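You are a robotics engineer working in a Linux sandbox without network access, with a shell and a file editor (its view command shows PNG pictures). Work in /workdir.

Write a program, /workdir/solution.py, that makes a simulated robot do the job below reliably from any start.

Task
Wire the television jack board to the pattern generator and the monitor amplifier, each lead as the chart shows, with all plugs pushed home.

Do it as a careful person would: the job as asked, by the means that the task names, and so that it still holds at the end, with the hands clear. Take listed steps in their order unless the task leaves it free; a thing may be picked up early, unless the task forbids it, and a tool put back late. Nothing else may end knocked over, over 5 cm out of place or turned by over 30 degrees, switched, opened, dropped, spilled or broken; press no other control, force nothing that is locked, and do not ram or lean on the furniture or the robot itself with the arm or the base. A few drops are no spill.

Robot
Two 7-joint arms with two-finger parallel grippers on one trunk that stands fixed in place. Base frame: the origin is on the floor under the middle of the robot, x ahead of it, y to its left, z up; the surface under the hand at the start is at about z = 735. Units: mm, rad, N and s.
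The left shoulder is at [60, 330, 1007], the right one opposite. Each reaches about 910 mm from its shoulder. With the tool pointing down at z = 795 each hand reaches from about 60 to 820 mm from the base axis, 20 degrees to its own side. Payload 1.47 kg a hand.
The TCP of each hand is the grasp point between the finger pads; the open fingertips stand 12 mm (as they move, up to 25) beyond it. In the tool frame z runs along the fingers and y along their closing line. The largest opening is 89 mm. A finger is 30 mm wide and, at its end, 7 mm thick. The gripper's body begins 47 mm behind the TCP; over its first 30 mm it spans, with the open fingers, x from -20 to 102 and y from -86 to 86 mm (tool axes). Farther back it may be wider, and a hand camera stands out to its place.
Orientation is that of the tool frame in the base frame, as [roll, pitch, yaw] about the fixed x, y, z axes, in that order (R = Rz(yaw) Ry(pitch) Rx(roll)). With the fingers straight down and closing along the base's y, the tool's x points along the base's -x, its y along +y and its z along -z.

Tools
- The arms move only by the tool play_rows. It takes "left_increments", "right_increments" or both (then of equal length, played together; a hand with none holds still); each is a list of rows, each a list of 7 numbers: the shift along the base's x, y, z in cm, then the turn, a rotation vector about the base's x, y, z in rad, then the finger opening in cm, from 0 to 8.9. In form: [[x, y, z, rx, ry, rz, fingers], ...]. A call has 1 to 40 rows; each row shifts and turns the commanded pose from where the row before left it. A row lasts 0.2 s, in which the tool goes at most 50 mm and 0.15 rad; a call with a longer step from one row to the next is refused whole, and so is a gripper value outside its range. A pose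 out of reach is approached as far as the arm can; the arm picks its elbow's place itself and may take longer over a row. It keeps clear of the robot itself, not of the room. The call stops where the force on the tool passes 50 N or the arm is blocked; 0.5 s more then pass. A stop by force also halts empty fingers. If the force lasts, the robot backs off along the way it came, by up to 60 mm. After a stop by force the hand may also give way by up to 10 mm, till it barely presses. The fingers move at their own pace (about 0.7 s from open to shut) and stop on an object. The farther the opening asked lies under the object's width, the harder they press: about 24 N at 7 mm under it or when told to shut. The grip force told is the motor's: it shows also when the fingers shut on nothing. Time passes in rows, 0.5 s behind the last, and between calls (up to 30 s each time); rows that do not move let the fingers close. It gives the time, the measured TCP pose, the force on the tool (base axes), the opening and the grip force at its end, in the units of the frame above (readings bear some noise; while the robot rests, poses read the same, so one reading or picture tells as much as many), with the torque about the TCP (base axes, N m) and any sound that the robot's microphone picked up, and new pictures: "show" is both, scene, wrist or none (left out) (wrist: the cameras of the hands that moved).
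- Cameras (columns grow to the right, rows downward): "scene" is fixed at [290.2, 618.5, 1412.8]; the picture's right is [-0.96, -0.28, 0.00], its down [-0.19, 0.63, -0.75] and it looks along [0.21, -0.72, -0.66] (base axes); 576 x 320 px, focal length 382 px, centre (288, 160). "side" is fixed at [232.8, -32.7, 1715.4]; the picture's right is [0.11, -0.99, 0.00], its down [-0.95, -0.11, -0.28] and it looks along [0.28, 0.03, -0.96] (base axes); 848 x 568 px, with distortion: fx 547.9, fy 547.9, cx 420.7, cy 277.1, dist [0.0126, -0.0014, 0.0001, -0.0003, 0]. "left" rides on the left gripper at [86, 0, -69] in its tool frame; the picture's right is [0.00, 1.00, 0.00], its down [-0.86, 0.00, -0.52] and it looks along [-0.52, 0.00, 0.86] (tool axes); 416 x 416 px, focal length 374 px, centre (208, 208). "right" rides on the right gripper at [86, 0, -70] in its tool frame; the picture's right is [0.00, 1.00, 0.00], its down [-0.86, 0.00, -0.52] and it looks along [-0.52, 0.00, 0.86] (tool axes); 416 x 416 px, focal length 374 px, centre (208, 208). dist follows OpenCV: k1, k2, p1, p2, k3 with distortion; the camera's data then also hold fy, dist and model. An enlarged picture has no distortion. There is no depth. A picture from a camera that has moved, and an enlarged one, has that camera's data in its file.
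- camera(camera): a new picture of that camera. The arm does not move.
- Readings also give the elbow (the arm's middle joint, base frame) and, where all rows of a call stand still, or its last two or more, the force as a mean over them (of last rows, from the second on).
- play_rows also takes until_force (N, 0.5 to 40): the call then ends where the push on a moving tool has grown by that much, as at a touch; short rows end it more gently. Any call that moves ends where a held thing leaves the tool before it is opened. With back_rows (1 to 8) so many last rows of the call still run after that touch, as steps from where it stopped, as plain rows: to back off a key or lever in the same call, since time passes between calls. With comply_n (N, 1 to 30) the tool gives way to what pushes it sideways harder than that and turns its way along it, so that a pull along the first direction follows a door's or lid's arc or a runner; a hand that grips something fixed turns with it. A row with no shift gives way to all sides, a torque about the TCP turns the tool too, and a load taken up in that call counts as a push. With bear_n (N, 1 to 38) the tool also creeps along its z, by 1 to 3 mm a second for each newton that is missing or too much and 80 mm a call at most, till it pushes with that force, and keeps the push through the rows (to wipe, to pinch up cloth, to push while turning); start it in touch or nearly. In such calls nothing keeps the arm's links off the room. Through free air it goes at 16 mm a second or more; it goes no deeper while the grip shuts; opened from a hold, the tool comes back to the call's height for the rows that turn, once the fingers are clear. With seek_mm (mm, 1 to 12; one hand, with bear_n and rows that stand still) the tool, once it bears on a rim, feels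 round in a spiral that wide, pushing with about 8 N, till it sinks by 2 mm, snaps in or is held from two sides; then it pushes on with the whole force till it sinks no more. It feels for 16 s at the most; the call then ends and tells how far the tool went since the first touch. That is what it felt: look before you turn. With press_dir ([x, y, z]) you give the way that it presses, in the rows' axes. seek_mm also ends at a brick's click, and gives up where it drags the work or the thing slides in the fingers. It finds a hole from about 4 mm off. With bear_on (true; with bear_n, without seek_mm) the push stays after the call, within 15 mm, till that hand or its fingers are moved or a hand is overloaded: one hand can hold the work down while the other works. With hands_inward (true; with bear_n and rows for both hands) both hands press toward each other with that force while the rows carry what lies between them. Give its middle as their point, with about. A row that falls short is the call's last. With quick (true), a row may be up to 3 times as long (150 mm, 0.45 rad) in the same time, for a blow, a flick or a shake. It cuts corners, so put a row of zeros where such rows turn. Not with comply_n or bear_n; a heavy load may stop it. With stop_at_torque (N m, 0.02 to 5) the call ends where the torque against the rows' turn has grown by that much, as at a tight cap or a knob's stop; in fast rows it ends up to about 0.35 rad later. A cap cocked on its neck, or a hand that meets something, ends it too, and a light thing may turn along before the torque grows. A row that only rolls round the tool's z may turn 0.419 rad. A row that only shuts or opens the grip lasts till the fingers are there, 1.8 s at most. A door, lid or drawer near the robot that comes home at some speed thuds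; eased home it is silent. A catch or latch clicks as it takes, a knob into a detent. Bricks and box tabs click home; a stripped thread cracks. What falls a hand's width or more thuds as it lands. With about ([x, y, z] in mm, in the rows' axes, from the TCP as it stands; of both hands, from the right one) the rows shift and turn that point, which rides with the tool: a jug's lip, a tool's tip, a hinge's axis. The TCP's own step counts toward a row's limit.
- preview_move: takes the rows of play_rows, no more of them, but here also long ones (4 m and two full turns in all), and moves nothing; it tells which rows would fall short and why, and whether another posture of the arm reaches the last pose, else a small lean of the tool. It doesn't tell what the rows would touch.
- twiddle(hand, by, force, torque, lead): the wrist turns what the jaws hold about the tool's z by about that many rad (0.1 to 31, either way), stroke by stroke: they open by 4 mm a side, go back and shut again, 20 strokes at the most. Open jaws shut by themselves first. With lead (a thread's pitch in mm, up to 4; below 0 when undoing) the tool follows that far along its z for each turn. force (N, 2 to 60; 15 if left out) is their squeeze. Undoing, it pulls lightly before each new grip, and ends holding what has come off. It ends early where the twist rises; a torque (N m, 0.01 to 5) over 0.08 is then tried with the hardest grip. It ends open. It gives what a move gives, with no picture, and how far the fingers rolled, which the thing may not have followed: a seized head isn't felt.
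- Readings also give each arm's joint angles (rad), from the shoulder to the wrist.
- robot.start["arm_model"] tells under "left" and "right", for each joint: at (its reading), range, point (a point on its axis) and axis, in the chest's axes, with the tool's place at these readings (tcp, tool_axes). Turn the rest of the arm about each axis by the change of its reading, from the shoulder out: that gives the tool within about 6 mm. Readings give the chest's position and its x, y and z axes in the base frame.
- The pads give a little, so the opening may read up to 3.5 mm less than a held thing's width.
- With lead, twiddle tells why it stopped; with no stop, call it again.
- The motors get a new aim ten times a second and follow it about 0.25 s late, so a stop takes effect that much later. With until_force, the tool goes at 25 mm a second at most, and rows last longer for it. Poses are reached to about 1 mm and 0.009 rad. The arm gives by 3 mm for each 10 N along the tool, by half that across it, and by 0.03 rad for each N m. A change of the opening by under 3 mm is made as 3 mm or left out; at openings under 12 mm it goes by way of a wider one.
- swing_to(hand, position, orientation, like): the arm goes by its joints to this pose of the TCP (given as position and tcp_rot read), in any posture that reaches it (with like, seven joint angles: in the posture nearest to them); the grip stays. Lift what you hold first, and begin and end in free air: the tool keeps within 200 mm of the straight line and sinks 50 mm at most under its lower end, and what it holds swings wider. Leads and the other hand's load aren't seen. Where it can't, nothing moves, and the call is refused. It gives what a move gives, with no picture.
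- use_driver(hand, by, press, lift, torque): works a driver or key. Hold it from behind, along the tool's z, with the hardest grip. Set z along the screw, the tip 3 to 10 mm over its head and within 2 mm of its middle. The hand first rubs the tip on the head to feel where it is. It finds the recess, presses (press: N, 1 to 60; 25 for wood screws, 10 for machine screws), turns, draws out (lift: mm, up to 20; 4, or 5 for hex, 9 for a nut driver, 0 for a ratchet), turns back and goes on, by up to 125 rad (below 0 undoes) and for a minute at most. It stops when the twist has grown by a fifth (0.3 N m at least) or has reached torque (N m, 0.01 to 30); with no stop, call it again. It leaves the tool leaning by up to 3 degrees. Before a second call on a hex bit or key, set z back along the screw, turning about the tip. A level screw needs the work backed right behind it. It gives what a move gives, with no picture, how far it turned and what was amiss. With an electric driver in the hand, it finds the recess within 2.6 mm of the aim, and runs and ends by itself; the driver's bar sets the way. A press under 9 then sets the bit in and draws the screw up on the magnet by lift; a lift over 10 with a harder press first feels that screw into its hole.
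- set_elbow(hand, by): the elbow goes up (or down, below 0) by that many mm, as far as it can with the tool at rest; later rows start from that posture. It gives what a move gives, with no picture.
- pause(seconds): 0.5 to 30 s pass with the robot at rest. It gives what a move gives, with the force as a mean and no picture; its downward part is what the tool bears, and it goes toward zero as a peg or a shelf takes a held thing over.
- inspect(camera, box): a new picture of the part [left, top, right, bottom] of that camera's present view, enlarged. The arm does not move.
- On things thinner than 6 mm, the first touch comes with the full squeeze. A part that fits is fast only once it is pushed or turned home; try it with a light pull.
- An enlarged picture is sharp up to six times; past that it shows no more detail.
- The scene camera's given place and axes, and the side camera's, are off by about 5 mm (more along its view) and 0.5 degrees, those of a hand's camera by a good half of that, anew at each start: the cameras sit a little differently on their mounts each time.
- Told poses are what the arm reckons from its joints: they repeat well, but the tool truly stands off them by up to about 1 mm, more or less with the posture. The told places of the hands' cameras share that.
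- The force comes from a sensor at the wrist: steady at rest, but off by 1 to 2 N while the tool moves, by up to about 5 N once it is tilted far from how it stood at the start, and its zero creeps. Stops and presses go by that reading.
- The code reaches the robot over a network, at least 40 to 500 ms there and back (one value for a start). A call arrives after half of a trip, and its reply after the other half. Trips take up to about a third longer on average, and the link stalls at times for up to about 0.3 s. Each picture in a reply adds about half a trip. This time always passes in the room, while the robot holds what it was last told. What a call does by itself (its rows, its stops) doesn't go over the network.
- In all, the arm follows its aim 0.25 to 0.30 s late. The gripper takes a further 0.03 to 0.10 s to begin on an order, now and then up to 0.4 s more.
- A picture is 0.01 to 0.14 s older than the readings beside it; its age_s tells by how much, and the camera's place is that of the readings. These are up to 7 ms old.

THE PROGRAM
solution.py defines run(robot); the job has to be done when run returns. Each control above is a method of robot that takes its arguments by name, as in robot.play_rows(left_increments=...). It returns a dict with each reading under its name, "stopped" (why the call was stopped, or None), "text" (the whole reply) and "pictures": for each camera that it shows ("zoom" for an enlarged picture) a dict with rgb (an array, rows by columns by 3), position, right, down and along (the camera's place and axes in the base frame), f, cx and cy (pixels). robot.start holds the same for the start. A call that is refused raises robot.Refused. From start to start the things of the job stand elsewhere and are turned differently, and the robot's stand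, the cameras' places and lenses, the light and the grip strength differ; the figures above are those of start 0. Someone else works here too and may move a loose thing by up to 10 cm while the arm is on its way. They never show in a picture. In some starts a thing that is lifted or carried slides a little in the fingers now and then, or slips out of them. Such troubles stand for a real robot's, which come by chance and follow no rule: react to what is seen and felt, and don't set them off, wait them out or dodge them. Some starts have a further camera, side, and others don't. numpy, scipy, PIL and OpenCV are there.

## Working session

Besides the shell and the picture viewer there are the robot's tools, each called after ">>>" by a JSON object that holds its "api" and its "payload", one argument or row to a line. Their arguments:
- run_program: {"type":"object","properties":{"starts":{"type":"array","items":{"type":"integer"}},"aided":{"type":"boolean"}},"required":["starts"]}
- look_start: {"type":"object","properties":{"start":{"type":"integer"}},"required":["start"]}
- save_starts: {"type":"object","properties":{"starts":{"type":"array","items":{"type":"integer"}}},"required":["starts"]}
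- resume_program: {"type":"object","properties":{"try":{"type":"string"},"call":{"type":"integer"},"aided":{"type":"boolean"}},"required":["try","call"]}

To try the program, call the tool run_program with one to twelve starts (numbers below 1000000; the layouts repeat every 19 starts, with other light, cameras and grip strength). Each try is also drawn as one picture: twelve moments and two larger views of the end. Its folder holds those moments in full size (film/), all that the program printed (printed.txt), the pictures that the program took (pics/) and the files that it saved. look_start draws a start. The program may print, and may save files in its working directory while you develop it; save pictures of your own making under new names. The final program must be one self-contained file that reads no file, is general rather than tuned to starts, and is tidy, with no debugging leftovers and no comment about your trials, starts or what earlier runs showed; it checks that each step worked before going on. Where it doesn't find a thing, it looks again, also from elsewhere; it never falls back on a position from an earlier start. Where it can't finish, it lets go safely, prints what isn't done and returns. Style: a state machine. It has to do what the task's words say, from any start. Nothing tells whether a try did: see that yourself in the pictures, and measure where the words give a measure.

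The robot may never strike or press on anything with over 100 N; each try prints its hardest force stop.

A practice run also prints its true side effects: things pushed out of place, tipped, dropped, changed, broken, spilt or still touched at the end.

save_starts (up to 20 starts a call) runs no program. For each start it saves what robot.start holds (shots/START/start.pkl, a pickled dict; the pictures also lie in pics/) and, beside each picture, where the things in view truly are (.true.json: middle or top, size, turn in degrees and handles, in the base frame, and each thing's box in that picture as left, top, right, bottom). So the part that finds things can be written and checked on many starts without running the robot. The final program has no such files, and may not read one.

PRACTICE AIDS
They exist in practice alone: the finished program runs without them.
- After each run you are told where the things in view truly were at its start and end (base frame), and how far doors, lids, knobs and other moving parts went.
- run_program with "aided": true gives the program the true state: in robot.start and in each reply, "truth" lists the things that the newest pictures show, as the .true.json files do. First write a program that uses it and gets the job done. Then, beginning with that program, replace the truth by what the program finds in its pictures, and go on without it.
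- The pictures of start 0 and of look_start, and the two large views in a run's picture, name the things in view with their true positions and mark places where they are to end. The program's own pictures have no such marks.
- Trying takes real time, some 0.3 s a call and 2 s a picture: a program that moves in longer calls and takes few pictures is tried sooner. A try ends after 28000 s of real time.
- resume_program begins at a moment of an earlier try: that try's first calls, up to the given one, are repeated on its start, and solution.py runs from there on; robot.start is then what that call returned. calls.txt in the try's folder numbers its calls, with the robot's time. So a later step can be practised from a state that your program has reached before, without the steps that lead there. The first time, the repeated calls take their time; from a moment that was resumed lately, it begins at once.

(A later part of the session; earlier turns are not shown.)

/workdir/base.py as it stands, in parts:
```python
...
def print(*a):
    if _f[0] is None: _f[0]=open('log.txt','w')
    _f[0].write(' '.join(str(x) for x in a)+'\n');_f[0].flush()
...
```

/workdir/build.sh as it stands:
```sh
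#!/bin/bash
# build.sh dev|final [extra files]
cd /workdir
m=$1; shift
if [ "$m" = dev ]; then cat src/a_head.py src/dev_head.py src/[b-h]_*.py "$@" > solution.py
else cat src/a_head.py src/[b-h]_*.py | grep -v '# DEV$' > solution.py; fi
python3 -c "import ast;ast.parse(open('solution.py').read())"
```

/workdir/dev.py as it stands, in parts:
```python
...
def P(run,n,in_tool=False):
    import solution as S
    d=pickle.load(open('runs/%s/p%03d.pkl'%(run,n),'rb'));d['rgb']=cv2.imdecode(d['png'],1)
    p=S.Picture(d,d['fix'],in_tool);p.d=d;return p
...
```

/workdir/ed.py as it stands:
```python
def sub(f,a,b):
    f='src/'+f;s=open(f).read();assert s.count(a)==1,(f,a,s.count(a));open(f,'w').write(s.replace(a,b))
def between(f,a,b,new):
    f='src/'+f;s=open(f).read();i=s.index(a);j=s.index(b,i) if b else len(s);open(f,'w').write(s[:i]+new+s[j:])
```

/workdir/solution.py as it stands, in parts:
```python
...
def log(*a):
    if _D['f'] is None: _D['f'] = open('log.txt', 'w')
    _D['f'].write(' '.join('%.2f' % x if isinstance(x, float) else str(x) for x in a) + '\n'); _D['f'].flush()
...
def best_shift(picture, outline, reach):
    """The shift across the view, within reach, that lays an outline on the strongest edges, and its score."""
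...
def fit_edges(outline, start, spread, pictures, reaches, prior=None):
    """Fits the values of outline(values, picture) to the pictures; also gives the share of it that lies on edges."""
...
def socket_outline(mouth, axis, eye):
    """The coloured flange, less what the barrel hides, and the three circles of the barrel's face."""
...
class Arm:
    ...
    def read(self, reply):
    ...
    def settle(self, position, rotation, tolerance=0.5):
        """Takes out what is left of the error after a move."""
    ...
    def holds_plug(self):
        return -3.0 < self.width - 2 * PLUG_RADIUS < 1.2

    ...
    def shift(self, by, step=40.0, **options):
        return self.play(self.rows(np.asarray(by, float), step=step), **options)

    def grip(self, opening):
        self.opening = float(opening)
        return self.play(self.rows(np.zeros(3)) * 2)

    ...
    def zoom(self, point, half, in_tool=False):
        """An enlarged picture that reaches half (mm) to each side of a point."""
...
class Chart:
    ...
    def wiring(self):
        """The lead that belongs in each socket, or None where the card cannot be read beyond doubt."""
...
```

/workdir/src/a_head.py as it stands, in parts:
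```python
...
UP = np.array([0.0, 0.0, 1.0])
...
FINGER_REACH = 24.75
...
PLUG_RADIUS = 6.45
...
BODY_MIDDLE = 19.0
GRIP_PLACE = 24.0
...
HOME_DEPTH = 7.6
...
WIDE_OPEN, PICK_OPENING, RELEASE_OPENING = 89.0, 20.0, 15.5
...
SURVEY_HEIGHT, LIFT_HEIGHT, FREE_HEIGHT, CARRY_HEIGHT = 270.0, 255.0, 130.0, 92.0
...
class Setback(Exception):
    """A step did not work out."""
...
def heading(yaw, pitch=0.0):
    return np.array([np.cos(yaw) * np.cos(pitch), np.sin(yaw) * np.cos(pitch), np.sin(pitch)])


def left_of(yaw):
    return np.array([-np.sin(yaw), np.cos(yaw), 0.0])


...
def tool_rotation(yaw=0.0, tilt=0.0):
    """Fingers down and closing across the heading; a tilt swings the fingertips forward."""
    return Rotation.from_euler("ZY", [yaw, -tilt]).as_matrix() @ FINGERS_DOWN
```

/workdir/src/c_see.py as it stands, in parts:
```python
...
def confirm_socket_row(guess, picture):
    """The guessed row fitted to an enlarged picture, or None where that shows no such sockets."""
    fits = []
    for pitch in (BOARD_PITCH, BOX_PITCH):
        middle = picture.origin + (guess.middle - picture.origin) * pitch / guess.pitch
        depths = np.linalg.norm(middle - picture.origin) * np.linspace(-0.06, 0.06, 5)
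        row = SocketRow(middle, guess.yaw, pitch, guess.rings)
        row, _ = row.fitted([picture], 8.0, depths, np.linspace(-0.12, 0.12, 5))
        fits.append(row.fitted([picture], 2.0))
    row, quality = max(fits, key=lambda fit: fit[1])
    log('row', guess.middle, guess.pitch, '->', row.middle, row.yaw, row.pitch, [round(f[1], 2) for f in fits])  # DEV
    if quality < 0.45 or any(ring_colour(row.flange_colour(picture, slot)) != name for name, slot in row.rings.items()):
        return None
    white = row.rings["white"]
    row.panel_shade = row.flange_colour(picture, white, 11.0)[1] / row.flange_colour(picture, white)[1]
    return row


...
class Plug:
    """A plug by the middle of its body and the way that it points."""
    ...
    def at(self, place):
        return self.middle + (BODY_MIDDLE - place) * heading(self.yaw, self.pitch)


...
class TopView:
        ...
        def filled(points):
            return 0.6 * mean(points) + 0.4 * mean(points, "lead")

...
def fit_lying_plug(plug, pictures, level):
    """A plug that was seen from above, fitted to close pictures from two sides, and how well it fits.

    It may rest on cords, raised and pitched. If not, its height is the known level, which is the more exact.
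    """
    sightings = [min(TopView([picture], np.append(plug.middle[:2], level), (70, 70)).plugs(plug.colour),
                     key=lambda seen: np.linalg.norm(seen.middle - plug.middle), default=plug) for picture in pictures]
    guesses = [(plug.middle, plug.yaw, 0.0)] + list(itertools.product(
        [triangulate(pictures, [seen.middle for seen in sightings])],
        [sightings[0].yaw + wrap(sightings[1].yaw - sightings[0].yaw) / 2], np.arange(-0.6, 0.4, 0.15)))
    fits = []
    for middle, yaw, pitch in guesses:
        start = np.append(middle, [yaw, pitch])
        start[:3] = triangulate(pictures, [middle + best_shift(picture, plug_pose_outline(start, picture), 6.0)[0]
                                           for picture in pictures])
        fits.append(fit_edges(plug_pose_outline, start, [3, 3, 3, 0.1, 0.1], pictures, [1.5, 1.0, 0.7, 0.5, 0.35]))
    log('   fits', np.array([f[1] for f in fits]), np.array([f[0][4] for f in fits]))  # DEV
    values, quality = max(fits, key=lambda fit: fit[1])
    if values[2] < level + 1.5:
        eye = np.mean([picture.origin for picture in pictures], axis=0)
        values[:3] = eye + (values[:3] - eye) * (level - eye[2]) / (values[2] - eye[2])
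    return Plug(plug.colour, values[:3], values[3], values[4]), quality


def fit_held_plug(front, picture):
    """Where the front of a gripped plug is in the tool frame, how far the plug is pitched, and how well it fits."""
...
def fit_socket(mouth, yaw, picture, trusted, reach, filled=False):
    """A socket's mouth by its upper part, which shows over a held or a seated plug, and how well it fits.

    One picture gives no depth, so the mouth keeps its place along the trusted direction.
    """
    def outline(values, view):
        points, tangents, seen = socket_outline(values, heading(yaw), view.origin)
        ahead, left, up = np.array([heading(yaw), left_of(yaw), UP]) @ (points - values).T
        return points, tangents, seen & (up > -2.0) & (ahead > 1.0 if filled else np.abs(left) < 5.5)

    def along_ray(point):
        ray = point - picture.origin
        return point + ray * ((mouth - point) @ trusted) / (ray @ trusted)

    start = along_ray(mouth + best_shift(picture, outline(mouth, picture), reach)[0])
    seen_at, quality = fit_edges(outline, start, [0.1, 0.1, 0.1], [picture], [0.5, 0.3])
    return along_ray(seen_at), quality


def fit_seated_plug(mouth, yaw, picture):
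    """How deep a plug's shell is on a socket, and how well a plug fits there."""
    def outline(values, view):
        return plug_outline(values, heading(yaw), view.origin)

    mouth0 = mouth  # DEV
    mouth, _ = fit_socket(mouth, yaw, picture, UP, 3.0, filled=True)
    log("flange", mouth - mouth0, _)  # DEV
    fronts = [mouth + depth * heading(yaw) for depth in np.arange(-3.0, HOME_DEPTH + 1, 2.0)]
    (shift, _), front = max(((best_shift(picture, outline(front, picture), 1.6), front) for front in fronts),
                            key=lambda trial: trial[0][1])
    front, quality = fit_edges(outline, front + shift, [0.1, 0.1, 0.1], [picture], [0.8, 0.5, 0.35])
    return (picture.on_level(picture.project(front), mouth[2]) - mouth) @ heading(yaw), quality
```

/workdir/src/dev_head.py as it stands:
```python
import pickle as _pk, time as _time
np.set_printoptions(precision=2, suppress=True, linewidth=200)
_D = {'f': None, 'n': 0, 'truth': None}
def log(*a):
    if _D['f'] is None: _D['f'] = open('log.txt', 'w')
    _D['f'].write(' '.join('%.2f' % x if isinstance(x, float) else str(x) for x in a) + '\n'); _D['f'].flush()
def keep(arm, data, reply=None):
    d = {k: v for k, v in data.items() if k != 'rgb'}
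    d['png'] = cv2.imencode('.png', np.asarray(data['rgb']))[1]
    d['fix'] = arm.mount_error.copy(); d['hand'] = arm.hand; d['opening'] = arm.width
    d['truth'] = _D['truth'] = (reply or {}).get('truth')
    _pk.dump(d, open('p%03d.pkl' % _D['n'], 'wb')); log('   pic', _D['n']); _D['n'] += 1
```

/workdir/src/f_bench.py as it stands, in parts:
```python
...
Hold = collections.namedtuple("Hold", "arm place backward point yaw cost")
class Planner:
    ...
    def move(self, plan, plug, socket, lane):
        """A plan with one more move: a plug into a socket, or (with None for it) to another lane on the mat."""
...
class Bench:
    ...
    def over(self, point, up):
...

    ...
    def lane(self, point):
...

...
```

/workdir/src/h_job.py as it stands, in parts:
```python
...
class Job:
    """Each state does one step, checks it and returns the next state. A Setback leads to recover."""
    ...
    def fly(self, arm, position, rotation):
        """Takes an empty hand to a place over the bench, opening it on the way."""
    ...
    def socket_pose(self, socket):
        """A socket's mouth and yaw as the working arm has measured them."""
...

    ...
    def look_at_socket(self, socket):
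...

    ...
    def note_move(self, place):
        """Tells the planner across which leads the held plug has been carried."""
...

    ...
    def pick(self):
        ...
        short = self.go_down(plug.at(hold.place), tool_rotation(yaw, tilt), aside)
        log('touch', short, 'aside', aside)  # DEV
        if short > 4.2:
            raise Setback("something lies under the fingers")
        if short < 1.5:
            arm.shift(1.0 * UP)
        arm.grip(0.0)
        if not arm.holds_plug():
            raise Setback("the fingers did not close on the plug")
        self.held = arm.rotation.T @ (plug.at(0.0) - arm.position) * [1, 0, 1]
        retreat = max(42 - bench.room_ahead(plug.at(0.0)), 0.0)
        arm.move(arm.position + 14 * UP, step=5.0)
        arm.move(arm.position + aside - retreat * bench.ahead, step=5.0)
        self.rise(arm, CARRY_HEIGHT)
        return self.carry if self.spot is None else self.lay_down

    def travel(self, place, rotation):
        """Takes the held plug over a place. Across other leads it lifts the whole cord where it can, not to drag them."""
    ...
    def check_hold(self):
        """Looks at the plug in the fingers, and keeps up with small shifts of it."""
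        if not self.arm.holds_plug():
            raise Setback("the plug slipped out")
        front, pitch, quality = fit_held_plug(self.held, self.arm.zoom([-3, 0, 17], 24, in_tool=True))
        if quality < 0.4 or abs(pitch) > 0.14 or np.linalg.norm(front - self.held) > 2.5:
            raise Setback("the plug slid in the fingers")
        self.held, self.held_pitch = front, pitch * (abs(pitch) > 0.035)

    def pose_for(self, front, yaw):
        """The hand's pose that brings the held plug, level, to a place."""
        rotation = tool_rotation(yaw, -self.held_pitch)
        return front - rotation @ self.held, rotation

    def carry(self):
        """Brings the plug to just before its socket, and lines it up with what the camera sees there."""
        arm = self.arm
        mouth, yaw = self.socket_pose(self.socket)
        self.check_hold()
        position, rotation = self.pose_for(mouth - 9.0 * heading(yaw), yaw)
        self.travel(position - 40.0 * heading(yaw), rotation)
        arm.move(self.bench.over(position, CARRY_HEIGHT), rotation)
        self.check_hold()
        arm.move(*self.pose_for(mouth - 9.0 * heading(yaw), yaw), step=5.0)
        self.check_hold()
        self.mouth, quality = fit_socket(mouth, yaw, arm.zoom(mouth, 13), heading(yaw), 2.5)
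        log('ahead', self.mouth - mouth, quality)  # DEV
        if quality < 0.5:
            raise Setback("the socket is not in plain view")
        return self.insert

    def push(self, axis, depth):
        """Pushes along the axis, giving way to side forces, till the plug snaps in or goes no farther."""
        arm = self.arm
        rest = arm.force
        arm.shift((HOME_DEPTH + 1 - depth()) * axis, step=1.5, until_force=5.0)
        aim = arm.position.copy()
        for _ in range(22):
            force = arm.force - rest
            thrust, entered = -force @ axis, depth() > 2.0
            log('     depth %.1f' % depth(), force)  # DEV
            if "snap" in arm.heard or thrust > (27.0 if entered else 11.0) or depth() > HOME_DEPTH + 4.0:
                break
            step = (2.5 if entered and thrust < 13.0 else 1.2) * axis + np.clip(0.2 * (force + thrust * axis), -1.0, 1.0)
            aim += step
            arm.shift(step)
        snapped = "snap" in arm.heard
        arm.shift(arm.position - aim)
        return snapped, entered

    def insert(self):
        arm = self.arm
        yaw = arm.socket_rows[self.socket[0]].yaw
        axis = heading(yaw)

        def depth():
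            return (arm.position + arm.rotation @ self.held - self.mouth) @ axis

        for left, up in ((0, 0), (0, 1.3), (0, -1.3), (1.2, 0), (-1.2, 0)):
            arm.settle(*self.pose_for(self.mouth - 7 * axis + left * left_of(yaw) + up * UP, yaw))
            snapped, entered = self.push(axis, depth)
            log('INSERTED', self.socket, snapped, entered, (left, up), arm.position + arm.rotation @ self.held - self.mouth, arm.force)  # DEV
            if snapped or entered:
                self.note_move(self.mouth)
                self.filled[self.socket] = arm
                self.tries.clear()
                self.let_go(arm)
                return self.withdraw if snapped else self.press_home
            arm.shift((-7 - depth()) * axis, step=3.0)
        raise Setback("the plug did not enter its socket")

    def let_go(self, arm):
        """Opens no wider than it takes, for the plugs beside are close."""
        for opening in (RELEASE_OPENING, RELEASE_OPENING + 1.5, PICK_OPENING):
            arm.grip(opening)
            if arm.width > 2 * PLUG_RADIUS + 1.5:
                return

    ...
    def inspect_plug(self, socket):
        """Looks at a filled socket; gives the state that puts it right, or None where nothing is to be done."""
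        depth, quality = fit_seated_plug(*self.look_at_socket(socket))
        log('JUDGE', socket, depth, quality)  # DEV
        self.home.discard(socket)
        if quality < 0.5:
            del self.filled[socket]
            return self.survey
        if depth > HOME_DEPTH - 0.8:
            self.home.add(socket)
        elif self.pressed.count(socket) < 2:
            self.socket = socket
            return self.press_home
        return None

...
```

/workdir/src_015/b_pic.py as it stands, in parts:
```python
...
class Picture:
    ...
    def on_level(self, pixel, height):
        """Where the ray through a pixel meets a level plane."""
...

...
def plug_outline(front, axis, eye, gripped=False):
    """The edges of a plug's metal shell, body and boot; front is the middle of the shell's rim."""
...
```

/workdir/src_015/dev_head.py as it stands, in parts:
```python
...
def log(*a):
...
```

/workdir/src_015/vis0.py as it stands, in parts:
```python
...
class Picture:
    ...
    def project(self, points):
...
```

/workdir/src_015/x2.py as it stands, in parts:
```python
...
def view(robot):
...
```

```bash
cd /workdir && cp -r src src_022 && cat > /tmp/e1.py <<'E'
from ed import *
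between('c_see.py','''    fits = []
    for pitch, reach in''','''    values, quality = max(fits, key=lambda fit: fit[1])
    log('held\'''','''    fits = []
    for pitch in np.arange(-0.25, 0.31, 0.05):
        start = np.append(front + best_shift(picture, outline(np.append(front, pitch), picture), 4.0)[0], pitch)
        fits.append(fit_edges(outline, start, [0.1, 0.1, 0.1, 0.02], [picture], [0.8, 0.5, 0.4]))
''')
between('c_see.py','def fit_socket(mouth','def fit_seated_plug','''def fit_socket(mouth, yaw, picture, trusted, reaches, filled=False):
    """A socket's mouth by its upper part, which shows over a held or a seated plug, and how well it fits.

    One picture gives no depth, so the mouth keeps its place along the trusted direction.
    """
    def outline(values, view):
        points, tangents, seen = socket_outline(values, heading(yaw), view.origin)
        ahead, left, up = np.array([heading(yaw), left_of(yaw), UP]) @ (points - values).T
        return points, tangents, seen & (up > -2.0) & (ahead > 1.0 if filled else np.abs(left) < 5.5)

    def along_ray(point):
        ray = point - picture.origin
        return point + ray * ((mouth - point) @ trusted) / (ray @ trusted)

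    starts = [along_ray(mouth + best_shift(picture, outline(mouth, picture), reach)[0]) for reach in reaches]
    seen_at, quality = max((fit_edges(outline, start, [0.1, 0.1, 0.1], [picture], [0.5, 0.3]) for start in starts),
                           key=lambda fit: fit[1])
    return along_ray(seen_at), quality


''')
sub('c_see.py','''    mouth0 = mouth  # DEV
    mouth, _ = fit_socket(mouth, yaw, picture, UP, 3.0, filled=True)
    log("flange", mouth - mouth0, _)  # DEV
''','')
sub('a_head.py','BOOT_PLACE = 46.0\n','')
sub('f_bench.py','''        asides = [shift * self.left for shift in range(-24, 25, 3)]
''','''        arch_near = any(abs((self.mouth(socket) - hold.point) @ self.left) < 90 for socket in self.filled)
        asides = [shift * self.left for shift in (range(-24, 25, 3) if arch_near else [0])]
''')
J='h_job.py'
sub(J,'''        self.loose, self.pressed, self.filled, self.home = [], [], {}, set()''','''        self.loose, self.replugged, self.filled, self.home = [], [], {}, set()''')
between(J,'    def look_at_socket','    def note_move','''    def look_at_socket(self, socket):
        mouth, yaw = self.socket_pose(socket)
        self.fly(self.arm, self.bench.over(mouth - 25 * heading(yaw), FREE_HEIGHT - 15), tool_rotation(yaw))
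        return self.arm.zoom(mouth - 12 * heading(yaw), 30)

    def sees_socket(self, socket, picture, filled):
        """Whether a picture shows the socket. Notes where, for the boxes stand loose and may creep under a push."""
        mouth, yaw = self.socket_pose(socket)
        seen_at, quality = fit_socket(mouth, yaw, picture, UP, (1.5, 4.0, 12.0), filled)
        log('sight', filled, seen_at - mouth, quality)  # DEV
        if quality > 0.6:
            self.arm.socket_rows[socket[0]].middle += seen_at - mouth
        return quality > 0.6

    def sight_socket(self):
        if self.sees_socket(self.socket, self.look_at_socket(self.socket), filled=False):
            return self.pick
        self.tries.clear()
        self.setbacks += 3
        return self.measure_sockets

''')
sub(J,'''self.bench.lane(place)).on_top
        self.held = None
''','''self.bench.lane(place)).on_top
        self.loose.remove(self.plug)
        self.tries.clear()
        self.held = None
''')
between(J,'    def check_hold','    def lay_down','''    def check_hold(self):
        """Looks at the plug in the fingers, and keeps up with small shifts and turns of it."""
        if not self.arm.holds_plug():
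            raise Setback("the plug slipped out")
        front, pitch, quality = fit_held_plug(self.held, self.arm.zoom([-3, 0, 17], 24, in_tool=True))
        if quality < 0.5 or abs(pitch) > 0.22 or np.linalg.norm(front - self.held) > 3.0:
            raise Setback("the plug slid in the fingers")
        self.held, self.held_pitch = front, pitch * (abs(pitch) > 0.04)

    def pose_for(self, front, yaw):
        """The hand's pose that brings the held plug, level, to a place."""
        rotation = tool_rotation(yaw, -self.held_pitch)
        return front - rotation @ self.held, rotation

    def carry(self):
        mouth, yaw = self.socket_pose(self.socket)
        self.check_hold()
        position, rotation = self.pose_for(mouth - 9.0 * heading(yaw), yaw)
        self.travel(position - 40.0 * heading(yaw), rotation)
        self.arm.move(self.bench.over(position, CARRY_HEIGHT), rotation)
        self.check_hold()
        return self.line_up

    def line_up(self):
        """Brings the plug to just before its socket, where the camera sees both."""
        arm = self.arm
        mouth, yaw = self.socket_pose(self.socket)
        arm.move(*self.pose_for(mouth - 9.0 * heading(yaw), yaw), step=5.0)
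        self.check_hold()
        self.mouth, quality = fit_socket(mouth, yaw, arm.zoom(mouth, 13), heading(yaw), (1.2, 2.5))
        log('ahead', self.mouth - mouth, quality)  # DEV
        if quality < 0.5:
            raise Setback("the socket is not in plain view")
        return self.insert

    def depth(self, axis):
        """How far the held plug is on its socket."""
        return (self.arm.position + self.arm.rotation @ self.held - self.mouth) @ axis

    def push(self, axis):
        """Pushes along the axis, giving way to side forces, then eases off; tells if the plug snapped in and stayed."""
        arm = self.arm
        rest = arm.force
        arm.shift((HOME_DEPTH + 1 - self.depth(axis)) * axis, step=1.5, until_force=5.0)
        aim = arm.position.copy()
        for _ in range(22):
            force, depth = arm.force - rest, self.depth(axis)
            thrust, entered = -force @ axis, depth > 2.0
            log('     depth %.1f' % depth, force)  # DEV
            if "snap" in arm.heard or thrust > (25.0 if entered else 11.0) or depth > HOME_DEPTH + 3.5:
                break
            aside = np.clip(0.2 * (force + thrust * axis), -1.0, 1.0)
            step = (2.5 if entered and thrust < 13.0 else 1.2) * axis + aside
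            aim += step
            arm.shift(step)
        heard = arm.heard
        arm.shift(arm.position - aim)
        return "snap" in heard + arm.heard and "pop" not in heard + arm.heard

    def insert(self):
        arm = self.arm
        _, yaw = self.socket_pose(self.socket)
        axis = heading(yaw)
        for left, up in ((0, 0), (0, 1.3), (0, -1.3), (1.2, 0), (-1.2, 0)):
            arm.settle(*self.pose_for(self.mouth - 7 * axis + left * left_of(yaw) + up * UP, yaw))
            snapped = self.push(axis)
            log('INSERTED', self.socket, snapped, snapped, (left, up), arm.position + arm.rotation @ self.held - self.mouth, arm.force)  # DEV
            if snapped:
                self.note_move(self.mouth)
                self.filled[self.socket] = arm
                return self.withdraw
            arm.shift((-7 - self.depth(axis)) * axis, step=2.0)
            self.check_hold()
        raise Setback("the plug did not go home in its socket")

    def let_go(self, arm):
        """Opens no wider than it takes, for the plugs beside are close."""
        for opening in (RELEASE_OPENING, RELEASE_OPENING + 1.5, PICK_OPENING):
            arm.grip(opening)
            if arm.width > 2 * PLUG_RADIUS + 1.5:
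                return

    def withdraw(self):
        self.let_go(self.arm)
        self.arm.move(self.arm.position + 20 * UP, step=5.0)
        return self.inspect_plug(self.socket) or self.survey

    def inspect_plug(self, socket):
        """Looks at a filled socket; gives the state that puts it right, or None where nothing is to be done."""
        picture = self.look_at_socket(socket)
        self.sees_socket(socket, picture, filled=True)
        mouth, yaw = self.socket_pose(socket)
        depth, quality = fit_seated_plug(mouth, yaw, picture)
        log('JUDGE', socket, depth, quality)  # DEV
        if quality > 0.5 and depth > HOME_DEPTH - 0.8:
            self.home.add(socket)
            return None
        self.home.discard(socket)
        if self.sees_socket(socket, picture, filled=False):
            del self.filled[socket]
            return self.survey
        middle = mouth + ((depth if quality > 0.4 else HOME_DEPTH / 2) - BODY_MIDDLE) * heading(yaw)
        self.socket, self.plug = socket, Plug(self.wiring[socket], middle, yaw)
        self.replugged.append(socket)
        return self.unplug if self.replugged.count(socket) <= 3 else None

    def unplug(self):
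        """Draws a plug that is not home off its socket, so that it goes in anew, and straight."""
        arm, plug = self.arm, self.plug
        rotation, held = tool_rotation(plug.yaw), np.array([-GRIP_PLACE, 0.0, FINGER_REACH - 7.0])
        position = plug.at(0.0) - rotation @ held
        arm.opening = RELEASE_OPENING + 1.0
        arm.move(self.bench.over(position, CARRY_HEIGHT), rotation, step=10.0)
        arm.settle(self.bench.over(position, CARRY_HEIGHT - 10), rotation)
        arm.among_cords = True
        arm.move(position, rotation, step=3.0)
        arm.grip(0.0)
        if not arm.holds_plug():
            raise Setback("the fingers did not close on the plug")
        del self.filled[self.socket]
        self.loose.append(plug)
        self.hold, self.spot = Hold(arm, GRIP_PLACE, False, plug.at(GRIP_PLACE), plug.yaw, 0.0), None
        self.held, self.mouth = held, self.socket_pose(self.socket)[0]
        arm.shift((-10 - self.depth(heading(plug.yaw))) * heading(plug.yaw), step=2.0)
        self.check_hold()
        return self.line_up

''')
sub(J,'''                state = self.recover if self.setbacks < self.MOST_SETBACKS else self.finish
''','''                state = self.recover
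            if state and self.setbacks >= self.MOST_SETBACKS:
                state = self.finish
''')
sub(J,'''return self.find_sockets if self.setbacks < self.MOST_SETBACKS else self.finish''','return self.find_sockets')
E
PYTHONPATH=. python3 /tmp/e1.py && ./build.sh dev && cat > t_j.py <<'E'
# offline check of the socket sightings on judge and sight pictures
import sys,re,glob
from dev import *
import solution as S
S.log=lambda *a:None
num=lambda s:[float(x) for x in re.findall(r'-?\d+\.?\d*',s)]
R={'J':[],'s':[]}
for d in sorted(glob.glob('runs/022*')+glob.glob('runs/015*')):
    L=open(d+'/log.txt').read().splitlines()
    for i,l in enumerate(L):
        if l.startswith(('flange','sight')):
            n=int(L[i-1].split()[1]);p=P(d[5:],n)
            # hand pose from the told camera
            ax=p.told_axes;Rm=ax.T@S.CAMERA_AXES;pos=p.told_origin-Rm@S.CAMERA_PLACE
            yaw=np.arctan2(-Rm[1,0],-Rm[0,0]);mouth=pos+25*S.heading(yaw);mouth[2]=pos[2]-115+41.4
            a,qa=S.fit_socket(mouth,yaw,p,S.UP,(1.5,4,12),True);b,qb=S.fit_socket(mouth,yaw,p,S.UP,(1.5,4,12),False)
            if l[0]=='f':
                dep,q=S.fit_seated_plug(a if qa>.6 else mouth,yaw,p);old=num(L[i+1])[-2:]
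                R['J'].append([qa,qb,np.linalg.norm(a-mouth),dep,q])
                if qa<.75 or qb>.5 or q<.6 or dep<6.9 or np.linalg.norm(a-mouth)>3: print(d[5:],n,np.array(R['J'][-1]),old)
            else: R['s'].append([qb,np.linalg.norm(b-mouth)])
for k in R: print(k,len(R[k]));print(np.percentile(R[k],[0,5,25,50,95,100],axis=0))
E
time python3 t_j.py
```

```text
015_start19 184 [1.   0.58 0.42 7.52 0.86] [7.55, 0.85]
015_start19 192 [1.   0.58 0.46 7.5  0.85] [7.46, 0.88]
015_start20 112 [1.   0.56 0.16 7.39 0.73] [7.46, 0.86]
015_start20 136 [1.   0.57 0.3  7.34 0.9 ] [7.31, 0.91]
015_start20 195 [1.   0.56 0.7  7.52 0.89] [7.49, 0.88]
015_start20 199 [1.   0.7  0.74 7.41 0.8 ] [7.28, 0.84]
015_start20 200 [1.   0.54 0.97 7.26 0.79] [7.33, 0.89]
015_start20 201 [1.   0.51 0.57 7.4  0.88] [7.31, 0.81]
015_start21 55 [1.   0.56 0.56 7.38 0.71] [7.5, 0.92]
015_start21 164 [0.12 0.17 2.03 9.07 0.11] [3.96, 0.08]
015_start21 165 [0.27 0.23 4.01 9.04 0.07] [6.76, 0.06]
015_start21 166 [1.   0.51 1.18 7.49 0.94] [7.37, 0.94]
015_start21 169 [1.   0.99 1.38 6.22 0.2 ] [6.48, 0.23]
015_start21 172 [0.   0.07 1.7  7.77 0.01] [2.74, 0.01]
015_start21 175 [0.   0.   1.3  3.99 0.01] [-4.97, 0.01]
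015_start21 178 [ 0.03  0.14 17.6  -5.02  0.09] [-1.8, 0.08]
015_start31 55 [1.   0.56 1.42 7.57 0.88] [7.35, 0.92]
015_start31 65 [1.   0.51 0.77 7.52 0.87] [7.32, 0.87]
015_start31 99 [1.   0.6  1.   7.64 0.93] [7.52, 0.89]
015_start31 123 [1.   0.58 0.45 7.52 0.78] [7.42, 0.85]
015_start31 133 [1.   0.54 1.04 7.59 0.86] [7.49, 0.87]
015_start31 224 [1.   0.58 0.77 7.59 0.86] [7.52, 0.88]
015_start31 225 [1.   0.51 0.61 7.42 0.91] [7.32, 0.89]
015_start31 226 [1.   0.59 1.03 7.55 0.86] [7.28, 0.82]
015_start31 228 [0.97 0.6  0.85 7.53 0.88] [7.47, 0.88]
015_start31 233 [1.   1.   0.9  6.74 0.23] [6.8, 0.23]
015_start31 235 [1.   0.41 2.   7.39 0.58] [7.53, 0.9]
015_start31 238 [1.   0.51 0.52 7.61 0.92] [7.47, 0.88]
015_start31 239 [1.   0.54 1.24 7.56 0.86] [7.38, 0.92]
015_start31 240 [1.   0.57 0.88 7.52 0.86] [7.32, 0.79]
015_start31 241 [1.   0.56 0.76 7.57 0.89] [7.45, 0.82]
015_start31 242 [1.   0.64 1.93 7.61 0.8 ] [7.33, 0.86]
015_start31 269 [1.   0.59 0.26 7.7  0.88] [7.49, 0.88]
015_start31 270 [1.   0.51 1.54 7.53 0.92] [7.45, 0.89]
015_start31 271 [1.   0.56 0.75 7.45 0.87] [7.31, 0.83]
015_start31 272 [1.   0.53 0.91 7.61 0.86] [7.47, 0.76]
015_start31 273 [1.   0.52 1.07 7.71 0.85] [7.46, 0.83]
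015_start31 275 [1.   0.51 1.54 7.63 0.88] [7.46, 0.89]
015_start32 65 [1.   0.58 0.21 7.34 0.74] [7.33, 0.8]
015_start32 89 [1.   0.52 1.06 7.18 0.9 ] [7.24, 0.9]
015_start32 177 [1.   0.74 0.45 4.52 0.66] [4.57, 0.64]
015_start32 178 [1.   0.77 0.45 4.5  0.56] [4.32, 0.63]
015_start32 179 [1.   0.78 1.67 3.91 0.66] [3.98, 0.53]
015_start32 181 [1.   0.51 0.26 7.35 0.87] [7.38, 0.89]
015_start32 182 [1.   0.84 1.25 3.96 0.6 ] [4.03, 0.57]
015_start32 190 [1.   0.52 0.51 7.31 0.89] [7.31, 0.89]
015_start32 345 [ 1.    0.88  0.76 -0.37  0.7 ] [-0.37, 0.68]
015_start32 347 [1.   0.54 0.99 7.45 0.92] [7.35, 0.9]
015_start32 348 [1.   0.53 1.21 7.21 0.86] [7.3, 0.9]
015_start34 55 [1.   0.56 0.64 7.37 0.74] [7.36, 0.81]
015_start34 65 [1.   0.57 0.36 7.43 0.88] [7.35, 0.75]
015_start34 117 [1.   0.52 1.03 7.12 0.83] [7.2, 0.86]
015_start34 169 [1.   0.54 0.49 7.32 0.83] [7.35, 0.86]
015_start34 192 [1.   0.52 0.69 7.19 0.9 ] [7.3, 0.89]
015_start35 75 [1.   0.51 0.19 7.32 0.74] [7.3, 0.85]
015_start35 103 [1.   0.53 0.67 7.26 0.93] [7.36, 0.75]
015_start35 164 [ 0.03  0.16 16.53 -4.98  0.1 ] [-4.22, 0.13]
015_start35 165 [0.   0.16 0.96 7.5  0.07] [8.26, 0.08]
015_start35 166 [ 0.09  0.19 13.84  3.72  0.07] [0.95, 0.08]
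015_start35 170 [0.94 1.   0.79 6.25 0.29] [6.26, 0.24]
015_start35 172 [0.88 0.27 0.82 7.41 0.54] [7.32, 0.76]
015_start35 173 [ 0.15  0.11  6.07 -4.98  0.24] [-0.04, 0.09]
015_start35 175 [0.67 0.28 1.19 7.52 0.81] [7.48, 0.79]
015_start35 176 [0.36 0.22 1.44 9.05 0.18] [-1.02, 0.12]
015_start35 177 [0.73 0.3  1.02 7.29 0.82] [7.45, 0.8]
015_start35 178 [0.79 0.22 0.67 7.4  0.57] [7.33, 0.7]
015_start36 90 [1.   0.58 0.87 7.38 0.88] [7.39, 0.76]
015_start36 180 [0.39 0.37 2.25 3.57 0.29] [9.06, 0.22]
015_start36 182 [1.   0.52 0.79 7.29 0.84] [7.28, 0.88]
015_start36 184 [ 0.3   0.43 15.21  3.47  0.27] [-5.0, 0.27]
015_start36 185 [1.   0.53 1.34 7.37 0.78] [7.42, 0.87]
015_start36 188 [ 0.58  0.65  2.64 -5.02  0.29] [4.84, 0.29]
015_start36 192 [0.45 0.35 1.46 9.16 0.27] [7.98, 0.17]
015_start36 196 [0.45 0.48 6.12 2.04 0.12] [9.05, 0.18]
015_start36 197 [0.39 0.33 3.78 9.12 0.22] [-1.27, 0.38]
022_start22 111 [1.   0.52 0.81 7.62 0.91] [7.58, 0.89]
022_start22 181 [1.   0.52 0.63 7.56 0.89] [7.61, 0.87]
022_start22 185 [1.   0.53 0.21 7.6  0.88] [7.54, 0.91]
022_start22 191 [1.   0.57 1.11 7.67 0.94] [7.51, 0.87]
022_start38 109 [1.   0.53 1.06 7.35 0.71] [7.43, 0.73]
022_start38 187 [1.   0.59 0.46 7.36 0.83] [7.35, 0.9]
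022_start40 56 [1.   0.54 0.44 7.57 0.86] [7.56, 0.88]
022_start40 168 [1.   0.52 0.49 7.3  0.81] [7.27, 0.71]
022_start40 185 [1.   0.53 0.22 7.61 0.91] [7.58, 0.85]
022_start40 188 [1.   0.53 0.48 7.47 0.74] [7.45, 0.82]
022_start50 59 [1.   0.3  0.83 6.04 0.59] [5.75, 0.66]
022_start50 60 [1.   0.28 4.4  6.15 0.6 ] [6.56, 0.61]
022_start50 61 [ 1.    0.27 10.15  5.98  0.64] [9.08, 0.25]
022_start50 224 [1.   0.51 0.29 7.22 0.91] [7.31, 0.92]
022_start50 282 [1.   0.51 0.09 7.3  0.9 ] [7.31, 0.82]
022_start50 302 [1.   0.56 0.2  7.42 0.86] [7.31, 0.89]
022_start50 320 [1.   0.6  0.35 7.38 0.86] [7.36, 0.86]
022_start54 89 [1.   0.51 0.28 7.18 0.92] [7.35, 0.88]
022_start54 147 [1.   0.52 0.79 7.41 0.87] [7.27, 0.76]
022_start54 187 [1.   0.51 0.31 7.21 0.9 ] [7.34, 0.9]
022_start54 189 [1.   0.54 0.64 7.47 0.89] [7.31, 0.79]
022_start55 89 [1.   0.54 0.25 7.47 0.89] [7.38, 0.89]
022_start55 157 [1.   0.51 0.62 7.48 0.86] [7.38, 0.83]
022_start55 171 [1.   0.56 0.81 7.47 0.77] [7.45, 0.84]
022_start55 181 [1.   0.51 0.35 7.41 0.84] [7.52, 0.88]
022_start55 185 [1.   0.57 0.27 7.49 0.87] [7.49, 0.86]
022_start55 190 [1.   0.51 1.02 7.52 0.88] [7.51, 0.78]
J 416
[[ 0.    0.    0.06 -5.02  0.01]
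 [ 0.82  0.25  0.22  7.03  0.57]
 [ 1.    0.35  0.49  7.28  0.76]
 [ 1.    0.42  0.81  7.37  0.85]
 [ 1.    0.58  1.91  7.66  0.92]
 [ 1.    1.   17.6   9.16  0.96]]
s 170
[[ 0.    0.01]
 [ 0.95  0.18]
 [ 1.    0.58]
 [ 1.    0.81]
 [ 1.    1.89]
 [ 1.   12.27]]
real	0m43.021s
user	0m42.089s
sys	0m2.459s
```

```bash
cd /workdir && cat > /tmp/e2.py <<'E'
from ed import *
between('c_see.py','''    fronts = [mouth + depth''','''    return (picture.on_level(picture.project(front)''','''    fronts = [mouth + depth * heading(yaw) for depth in np.arange(-2.2, HOME_DEPTH + 1, 1.2)]
    starts = [front + best_shift(picture, outline(front, picture), 1.0)[0] for front in fronts]
    front, quality = max((fit_edges(outline, start, [0.1, 0.1, 0.1], [picture], [0.8, 0.5, 0.35]) for start in starts),
                         key=lambda fit: fit[1])
''')
J='h_job.py'
between(J,'    def sees_socket','''        self.tries.clear()
        self.setbacks += 3''','''    def track_socket(self, socket, picture, filled):
        """How plainly a picture shows a socket. Notes where, for the boxes stand loose and may creep under a push."""
        mouth, yaw = self.socket_pose(socket)
        seen_at, quality = fit_socket(mouth, yaw, picture, UP, (1.5, 4.0, 12.0), filled)
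        log('sight', filled, seen_at - mouth, quality)  # DEV
        if quality > 0.7:
            self.arm.socket_rows[socket[0]].middle += seen_at - mouth
        return quality

    def sight_socket(self):
        if self.track_socket(self.socket, self.look_at_socket(self.socket), filled=False) > 0.5:
            return self.pick
''')
sub(J,'self.sees_socket(socket, picture, filled=True)','self.track_socket(socket, picture, filled=True)')
sub(J,'if self.sees_socket(socket, picture, filled=False):','if quality < 0.45 and self.track_socket(socket, picture, filled=False) > 0.8:')
sub(J,'depth > HOME_DEPTH - 0.8','depth > HOME_DEPTH - 0.9')
sub(J,'(depth if quality > 0.4 else','(depth if quality > 0.45 else')
E
PYTHONPATH=. python3 /tmp/e2.py && ./build.sh dev && sed -i 's/qa<.75 or qb>.5 or q<.6 or dep<6.9/qa<.75 or q<.7 or dep<7.1/' t_j.py && python3 t_j.py; cat src/x4.py
```

```text
015_start20 191 [1.   0.33 1.56 7.3  0.65] [7.36, 0.86]
015_start21 89 [1.   0.38 1.85 7.36 0.69] [7.38, 0.89]
015_start21 164 [0.12 0.17 2.03 8.15 0.09] [3.96, 0.08]
015_start21 165 [0.27 0.23 4.01 9.59 0.11] [6.76, 0.06]
015_start21 169 [1.   0.99 1.38 6.19 0.24] [6.48, 0.23]
015_start21 172 [0.   0.07 1.7  9.11 0.03] [2.74, 0.01]
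015_start21 175 [0.   0.   1.3  2.41 0.02] [-4.97, 0.01]
015_start21 178 [ 0.03  0.14 17.6  -3.49  0.14] [-1.8, 0.08]
015_start21 179 [1.   0.41 2.04 7.36 0.62] [7.49, 0.82]
015_start31 113 [1.   0.37 0.85 7.23 0.63] [7.28, 0.69]
015_start31 175 [1.   0.37 1.39 7.36 0.69] [7.41, 0.78]
015_start31 231 [1.   0.35 1.33 7.22 0.63] [7.33, 0.75]
015_start31 233 [1.   1.   0.9  7.16 0.21] [6.8, 0.23]
015_start31 235 [1.   0.41 2.   7.3  0.66] [7.53, 0.9]
015_start31 237 [1.   0.32 1.36 7.39 0.67] [7.4, 0.85]
015_start31 265 [1.   0.37 1.87 7.34 0.69] [7.52, 0.75]
015_start32 174 [1.   0.42 0.5  7.05 0.86] [7.3, 0.79]
015_start32 177 [1.   0.74 0.45 5.12 0.43] [4.57, 0.64]
015_start32 178 [1.   0.77 0.45 4.95 0.45] [4.32, 0.63]
015_start32 179 [1.   0.78 1.67 6.44 0.39] [3.98, 0.53]
015_start32 182 [1.   0.84 1.25 4.03 0.4 ] [4.03, 0.57]
015_start32 345 [ 1.    0.88  0.76 -0.34  0.57] [-0.37, 0.68]
015_start32 348 [1.   0.53 1.21 7.34 0.68] [7.3, 0.9]
015_start34 75 [0.94 0.35 1.11 7.26 0.68] [7.64, 0.88]
015_start34 89 [1.   0.48 0.59 7.02 0.76] [7.35, 0.73]
015_start34 173 [1.   0.33 1.37 7.32 0.63] [7.21, 0.85]
015_start34 174 [1.   0.37 1.2  7.09 0.7 ] [7.21, 0.87]
015_start34 190 [1.   0.44 1.24 6.95 0.65] [7.21, 0.87]
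015_start35 65 [0.94 0.38 1.79 7.09 0.7 ] [7.24, 0.77]
015_start35 117 [0.94 0.37 0.88 7.24 0.65] [7.2, 0.71]
015_start35 157 [1.   0.21 1.4  7.36 0.64] [7.48, 0.73]
015_start35 164 [ 0.03  0.16 16.53  9.38  0.1 ] [-4.22, 0.13]
015_start35 165 [0.   0.16 0.96 7.39 0.1 ] [8.26, 0.08]
015_start35 166 [ 0.09  0.19 13.84  6.62  0.08] [0.95, 0.08]
015_start35 170 [0.94 1.   0.79 6.24 0.26] [6.26, 0.24]
015_start35 172 [0.88 0.27 0.82 7.33 0.66] [7.32, 0.76]
015_start35 173 [ 0.15  0.11  6.07 -3.2   0.18] [-0.04, 0.09]
015_start35 174 [0.88 0.46 1.05 6.98 0.65] [7.24, 0.76]
015_start35 175 [0.67 0.28 1.19 7.54 0.83] [7.48, 0.79]
015_start35 176 [0.36 0.22 1.44 9.86 0.19] [-1.02, 0.12]
015_start35 177 [0.73 0.3  1.02 7.34 0.87] [7.45, 0.8]
015_start35 179 [1.   0.3  1.32 7.28 0.67] [7.27, 0.8]
015_start36 180 [0.39 0.37 2.25 4.75 0.3 ] [9.06, 0.22]
015_start36 184 [ 0.3   0.43 15.21  6.82  0.29] [-5.0, 0.27]
015_start36 188 [0.58 0.65 2.64 1.24 0.39] [4.84, 0.29]
015_start36 192 [0.45 0.35 1.46 9.37 0.29] [7.98, 0.17]
015_start36 194 [1.   0.47 1.27 7.32 0.69] [7.25, 0.9]
015_start36 196 [0.45 0.48 6.12 9.9  0.26] [9.05, 0.18]
015_start36 197 [0.39 0.33 3.78 2.66 0.27] [-1.27, 0.38]
022_start38 65 [1.   0.41 0.85 7.34 0.64] [7.26, 0.9]
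022_start38 109 [1.   0.53 1.06 7.4  0.61] [7.43, 0.73]
022_start38 133 [1.   0.36 1.12 6.77 0.65] [7.34, 0.83]
022_start38 143 [0.94 0.49 1.37 7.21 0.65] [7.34, 0.84]
022_start38 177 [1.   0.43 1.08 7.34 0.69] [7.33, 0.73]
022_start38 193 [1.   0.36 2.11 7.38 0.6 ] [7.41, 0.72]
022_start38 195 [1.   0.46 1.39 7.29 0.65] [7.19, 0.84]
022_start38 198 [1.   0.42 0.82 7.36 0.66] [7.27, 0.78]
022_start38 199 [1.   0.42 1.25 7.27 0.63] [7.31, 0.67]
022_start50 59 [1.   0.3  0.83 4.47 0.71] [5.75, 0.66]
022_start50 60 [1.   0.28 4.4  4.52 0.67] [6.56, 0.61]
022_start50 61 [ 1.    0.27 10.15  4.49  0.66] [9.08, 0.25]
022_start50 262 [0.94 0.33 1.06 6.99 0.64] [7.05, 0.63]
022_start54 186 [1.   0.37 1.7  7.34 0.68] [7.43, 0.72]
J 416
[[ 0.    0.    0.06 -3.49  0.02]
 [ 0.82  0.25  0.22  6.99  0.42]
 [ 1.    0.35  0.49  7.32  0.76]
 [ 1.    0.42  0.81  7.38  0.86]
 [ 1.    0.58  1.91  7.64  0.93]
 [ 1.    1.   17.6   9.9   0.96]]
s 170
[[ 0.    0.01]
 [ 0.95  0.18]
 [ 1.    0.58]
 [ 1.    0.81]
 [ 1.    1.89]
 [ 1.   12.27]]

# drop injection
import random as _r
_move = Arm.move
_J = {}
def _mv(self, position, rotation=None, step=40.0, **o):
    import inspect
    who = inspect.stack()[1].function
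    j = _J['job']
    if who == 'carry' and _J['n'] < 4 and len(j.bench.filled) >= 3 + 2 * _J['n'] and _J['r'].random() < 0.3:
        f = _J['r'].random(); _J['n'] += 1
        _move(self, self.position + f * (position - self.position), rotation, step)
        log('DROP', j.plug.colour, j.socket, self.position, j.bench.room_ahead(self.position))
        self.grip(17); self.grip(0)
        raise Setback('dropped')
    return _move(self, position, rotation, step, **o)
Arm.move = _mv
def run(robot):
    _J.update(job=Job(robot), n=0, r=_r.Random(int(np.asarray(robot.start['pictures']['left']['rgb']).sum())))
    _J['job'].MOST_SETBACKS = 14
    _J['job'].run()
```

```bash
cd /workdir && cat > /tmp/e3.py <<'E'
from ed import *
between('c_see.py','def fit_seated_plug',None,'''def fit_seated_plug(mouth, yaw, picture):
    """How deep a plug's shell is on a socket, and how well a plug fits there."""
    def outline(values, view):
        return plug_outline(values[:3], heading(*values[3:]), view.origin)

    fits = []
    for depth in np.arange(-2.2, HOME_DEPTH + 1, 1.2):
        start = np.append(mouth + depth * heading(yaw), [yaw, 0.0])
        start[:3] += best_shift(picture, outline(start, picture), 1.6)[0]
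        fits.append(fit_edges(outline, start, [0.1, 0.1, 0.1, 0.015, 0.015], [picture], [0.8, 0.5, 0.35]))
    values, quality = max(fits, key=lambda fit: fit[1])
    log('seated', values[3:] * 57.3)  # DEV
    return (picture.on_level(picture.project(values[:3]), mouth[2]) - mouth) @ heading(yaw), quality
''')
E
PYTHONPATH=. python3 /tmp/e3.py && ./build.sh dev && python3 t_j.py
```

```text
015_start21 164 [0.12 0.17 2.03 7.72 0.1 ] [3.96, 0.08]
015_start21 165 [0.27 0.23 4.01 9.42 0.11] [6.76, 0.06]
015_start21 169 [1.   0.99 1.38 6.26 0.25] [6.48, 0.23]
015_start21 172 [0.   0.07 1.7  7.74 0.02] [2.74, 0.01]
015_start21 175 [ 0.    0.    1.3  -2.94  0.02] [-4.97, 0.01]
015_start21 178 [ 0.03  0.14 17.6  -3.68  0.11] [-1.8, 0.08]
015_start31 113 [1.   0.37 0.85 7.26 0.69] [7.28, 0.69]
015_start31 231 [1.   0.35 1.33 7.27 0.69] [7.33, 0.75]
015_start31 233 [1.   1.   0.9  6.67 0.23] [6.8, 0.23]
015_start32 177 [1.   0.74 0.45 4.42 0.68] [4.57, 0.64]
015_start32 178 [1.   0.77 0.45 4.4  0.65] [4.32, 0.63]
015_start32 179 [1.   0.78 1.67 3.55 0.62] [3.98, 0.53]
015_start32 182 [1.   0.84 1.25 3.95 0.62] [4.03, 0.57]
015_start32 345 [ 1.    0.88  0.76 -0.05  0.68] [-0.37, 0.68]
015_start35 164 [ 0.03  0.16 16.53  9.46  0.1 ] [-4.22, 0.13]
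015_start35 165 [0.   0.16 0.96 7.4  0.11] [8.26, 0.08]
015_start35 166 [ 0.09  0.19 13.84  3.45  0.08] [0.95, 0.08]
015_start35 170 [0.94 1.   0.79 6.21 0.3 ] [6.26, 0.24]
015_start35 173 [ 0.15  0.11  6.07 -4.27  0.23] [-0.04, 0.09]
015_start35 175 [0.67 0.28 1.19 7.6  0.86] [7.48, 0.79]
015_start35 176 [0.36 0.22 1.44 9.9  0.2 ] [-1.02, 0.12]
015_start35 177 [0.73 0.3  1.02 7.27 0.92] [7.45, 0.8]
015_start36 180 [0.39 0.37 2.25 3.49 0.28] [9.06, 0.22]
015_start36 184 [ 0.3   0.43 15.21  6.55  0.32] [-5.0, 0.27]
015_start36 188 [0.58 0.65 2.64 8.29 0.41] [4.84, 0.29]
015_start36 192 [0.45 0.35 1.46 6.21 0.29] [7.98, 0.17]
015_start36 196 [ 0.45  0.48  6.12 10.18  0.29] [9.05, 0.18]
015_start36 197 [ 0.39  0.33  3.78 10.72  0.32] [-1.27, 0.38]
022_start50 59 [1.   0.3  0.83 5.82 0.7 ] [5.75, 0.66]
022_start50 60 [1.   0.28 4.4  5.85 0.7 ] [6.56, 0.61]
022_start50 61 [ 1.    0.27 10.15  5.92  0.6 ] [9.08, 0.25]
J 416
[[ 0.    0.    0.06 -4.27  0.02]
 [ 0.82  0.25  0.22  7.21  0.62]
 [ 1.    0.35  0.49  7.31  0.86]
 [ 1.    0.42  0.81  7.37  0.89]
 [ 1.    0.58  1.91  7.68  0.94]
 [ 1.    1.   17.6  10.72  0.98]]
s 170
[[ 0.    0.01]
 [ 0.95  0.18]
 [ 1.    0.58]
 [ 1.    0.81]
 [ 1.    1.89]
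 [ 1.   12.27]]
```

```bash
cd /workdir && cat > src/x5.py <<'E'

# half-insert injection
_push = Job.push
_N = {'n': 0}
def _p(self, axis):
    _N['n'] += 1
    arm = self.arm
    if _N['n'] in (1, 7, 12):
        log('DROP half', self.socket)
        arm.shift(((5.0 if _N['n'] != 7 else 2.5) - self.depth(axis)) * axis, step=1.5)
        return True
    if _N['n'] == 4:
        _push(self, axis); log('DROP retry'); return False
    return _push(self, axis)
Job.push = _p
E
./build.sh dev src/x5.py
```

```text
(no output)
```

>>> {"api": "run_program", "payload": {
  "starts": [50,40]
}}

```text
start 50: the program ran to its end; ended at 2806 s after 1377 calls; force stops 0; side effects: none; picture: runs/023_start50/film.png
truly, at the start (base frame, mm): yellow patch lead middle [448.0, 92.0, 748.0]; yellow patch plug middle [573.0, 114.0, 752.0], turned -90.0 degrees; yellow patch plug middle [573.0, 70.0, 752.0], turned -90.0 degrees; white patch lead middle [448.0, -232.0, 748.0]; white patch plug middle [572.0, -210.0, 752.0], turned -90.0 degrees; white patch plug middle [572.0, -254.0, 752.0], turned -90.0 degrees; red patch lead middle [448.0, 200.0, 748.0]; red patch plug middle [573.0, 222.0, 752.0], turned -90.0 degrees; red patch plug middle [573.0, 178.0, 752.0], turned -90.0 degrees; green patch lead middle [448.0, -124.0, 748.0]; green patch plug middle [572.0, -102.0, 752.0], turned -90.0 degrees; green patch plug middle [572.0, -146.0, 752.0], turned -90.0 degrees; grey patch lead middle [448.0, -16.0, 748.0]; grey patch plug middle [572.0, 6.0, 752.0], turned -90.0 degrees; grey patch plug middle [572.0, -38.0, 752.0], turned -90.0 degrees; blue patch lead middle [448.0, -340.0, 748.0]
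truly, at the end (base frame, mm): yellow patch lead middle [509.0, 72.0, 762.0]; yellow patch plug middle [623.0, 155.0, 788.0], turned -90.0 degrees; yellow patch plug middle [623.0, 8.0, 788.0], turned -90.0 degrees; white patch lead middle [518.0, 48.0, 768.0]; white patch plug middle [623.0, -20.0, 788.0], turned -90.0 degrees; white patch plug middle [623.0, 123.0, 788.0], turned -90.0 degrees; red patch lead middle [513.0, 31.0, 771.0]; red patch plug middle [623.0, -48.0, 788.0], turned -90.0 degrees; red patch plug middle [623.0, 91.0, 788.0], turned -90.0 degrees; green patch lead middle [511.0, -192.0, 767.0]; green patch plug middle [623.0, -92.0, 788.0], turned -90.0 degrees; green patch plug middle [623.0, -295.0, 788.0], turned -90.0 degrees; grey patch lead middle [514.0, -180.0, 764.0]; grey patch plug middle [623.0, -231.0, 788.0], turned -90.0 degrees; grey patch plug middle [623.0, -120.0, 788.0], turned -90.0 degrees; blue patch lead middle [511.0, -210.0, 768.0]
All twelve plugs are home.

start 40: the program ran to its end; ended at 2019 s after 1070 calls; force stops 0; side effects: none; picture: runs/023_start40/film.png
truly, at the start (base frame, mm): yellow patch lead middle [498.0, 192.0, 748.0]; yellow patch plug middle [623.0, 214.0, 752.0], turned -90.0 degrees; yellow patch plug middle [623.0, 170.0, 752.0], turned -90.0 degrees; white patch lead middle [498.0, -132.0, 748.0]; white patch plug middle [622.0, -110.0, 752.0], turned -90.0 degrees; white patch plug middle [622.0, -154.0, 752.0], turned -90.0 degrees; red patch lead middle [498.0, 300.0, 748.0]; red patch plug middle [623.0, 322.0, 752.0], turned -90.0 degrees; red patch plug middle [623.0, 278.0, 752.0], turned -90.0 degrees; green patch lead middle [498.0, -24.0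, 748.0]; green patch plug middle [622.0, -2.0, 752.0], turned -90.0 degrees; green patch plug middle [622.0, -46.0, 752.0], turned -90.0 degrees; grey patch lead middle [498.0, 84.0, 748.0]; grey patch plug middle [623.0, 106.0, 752.0], turned -90.0 degrees; grey patch plug middle [623.0, 62.0, 752.0], turned -90.0 degrees; blue patch lead middle [498.0, -240.0, 748.0]
truly, at the end (base frame, mm): yellow patch lead middle [555.0, 185.0, 765.0]; yellow patch plug middle [673.0, 255.0, 788.0], turned -90.0 degrees; yellow patch plug middle [673.0, 108.0, 788.0], turned -90.0 degrees; white patch lead middle [566.0, 150.0, 767.0]; white patch plug middle [673.0, 80.0, 788.0], turned -90.0 degrees; white patch plug middle [673.0, 223.0, 788.0], turned -90.0 degrees; red patch lead middle [564.0, 121.0, 768.0]; red patch plug middle [673.0, 52.0, 788.0], turned -90.0 degrees; red patch plug middle [673.0, 191.0, 788.0], turned -90.0 degrees; green patch lead middle [561.0, -92.0, 766.0]; green patch plug middle [673.0, 8.0, 788.0], turned -90.0 degrees; green patch plug middle [673.0, -195.0, 788.0], turned -90.0 degrees; grey patch lead middle [561.0, -72.0, 767.0]; grey patch plug middle [673.0, -131.0, 788.0], turned -90.0 degrees; grey patch plug middle [673.0, -20.0, 788.0], turned -90.0 degrees; blue patch lead middle [561.0, -105.0, 766.0]
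All twelve plugs are home.
```

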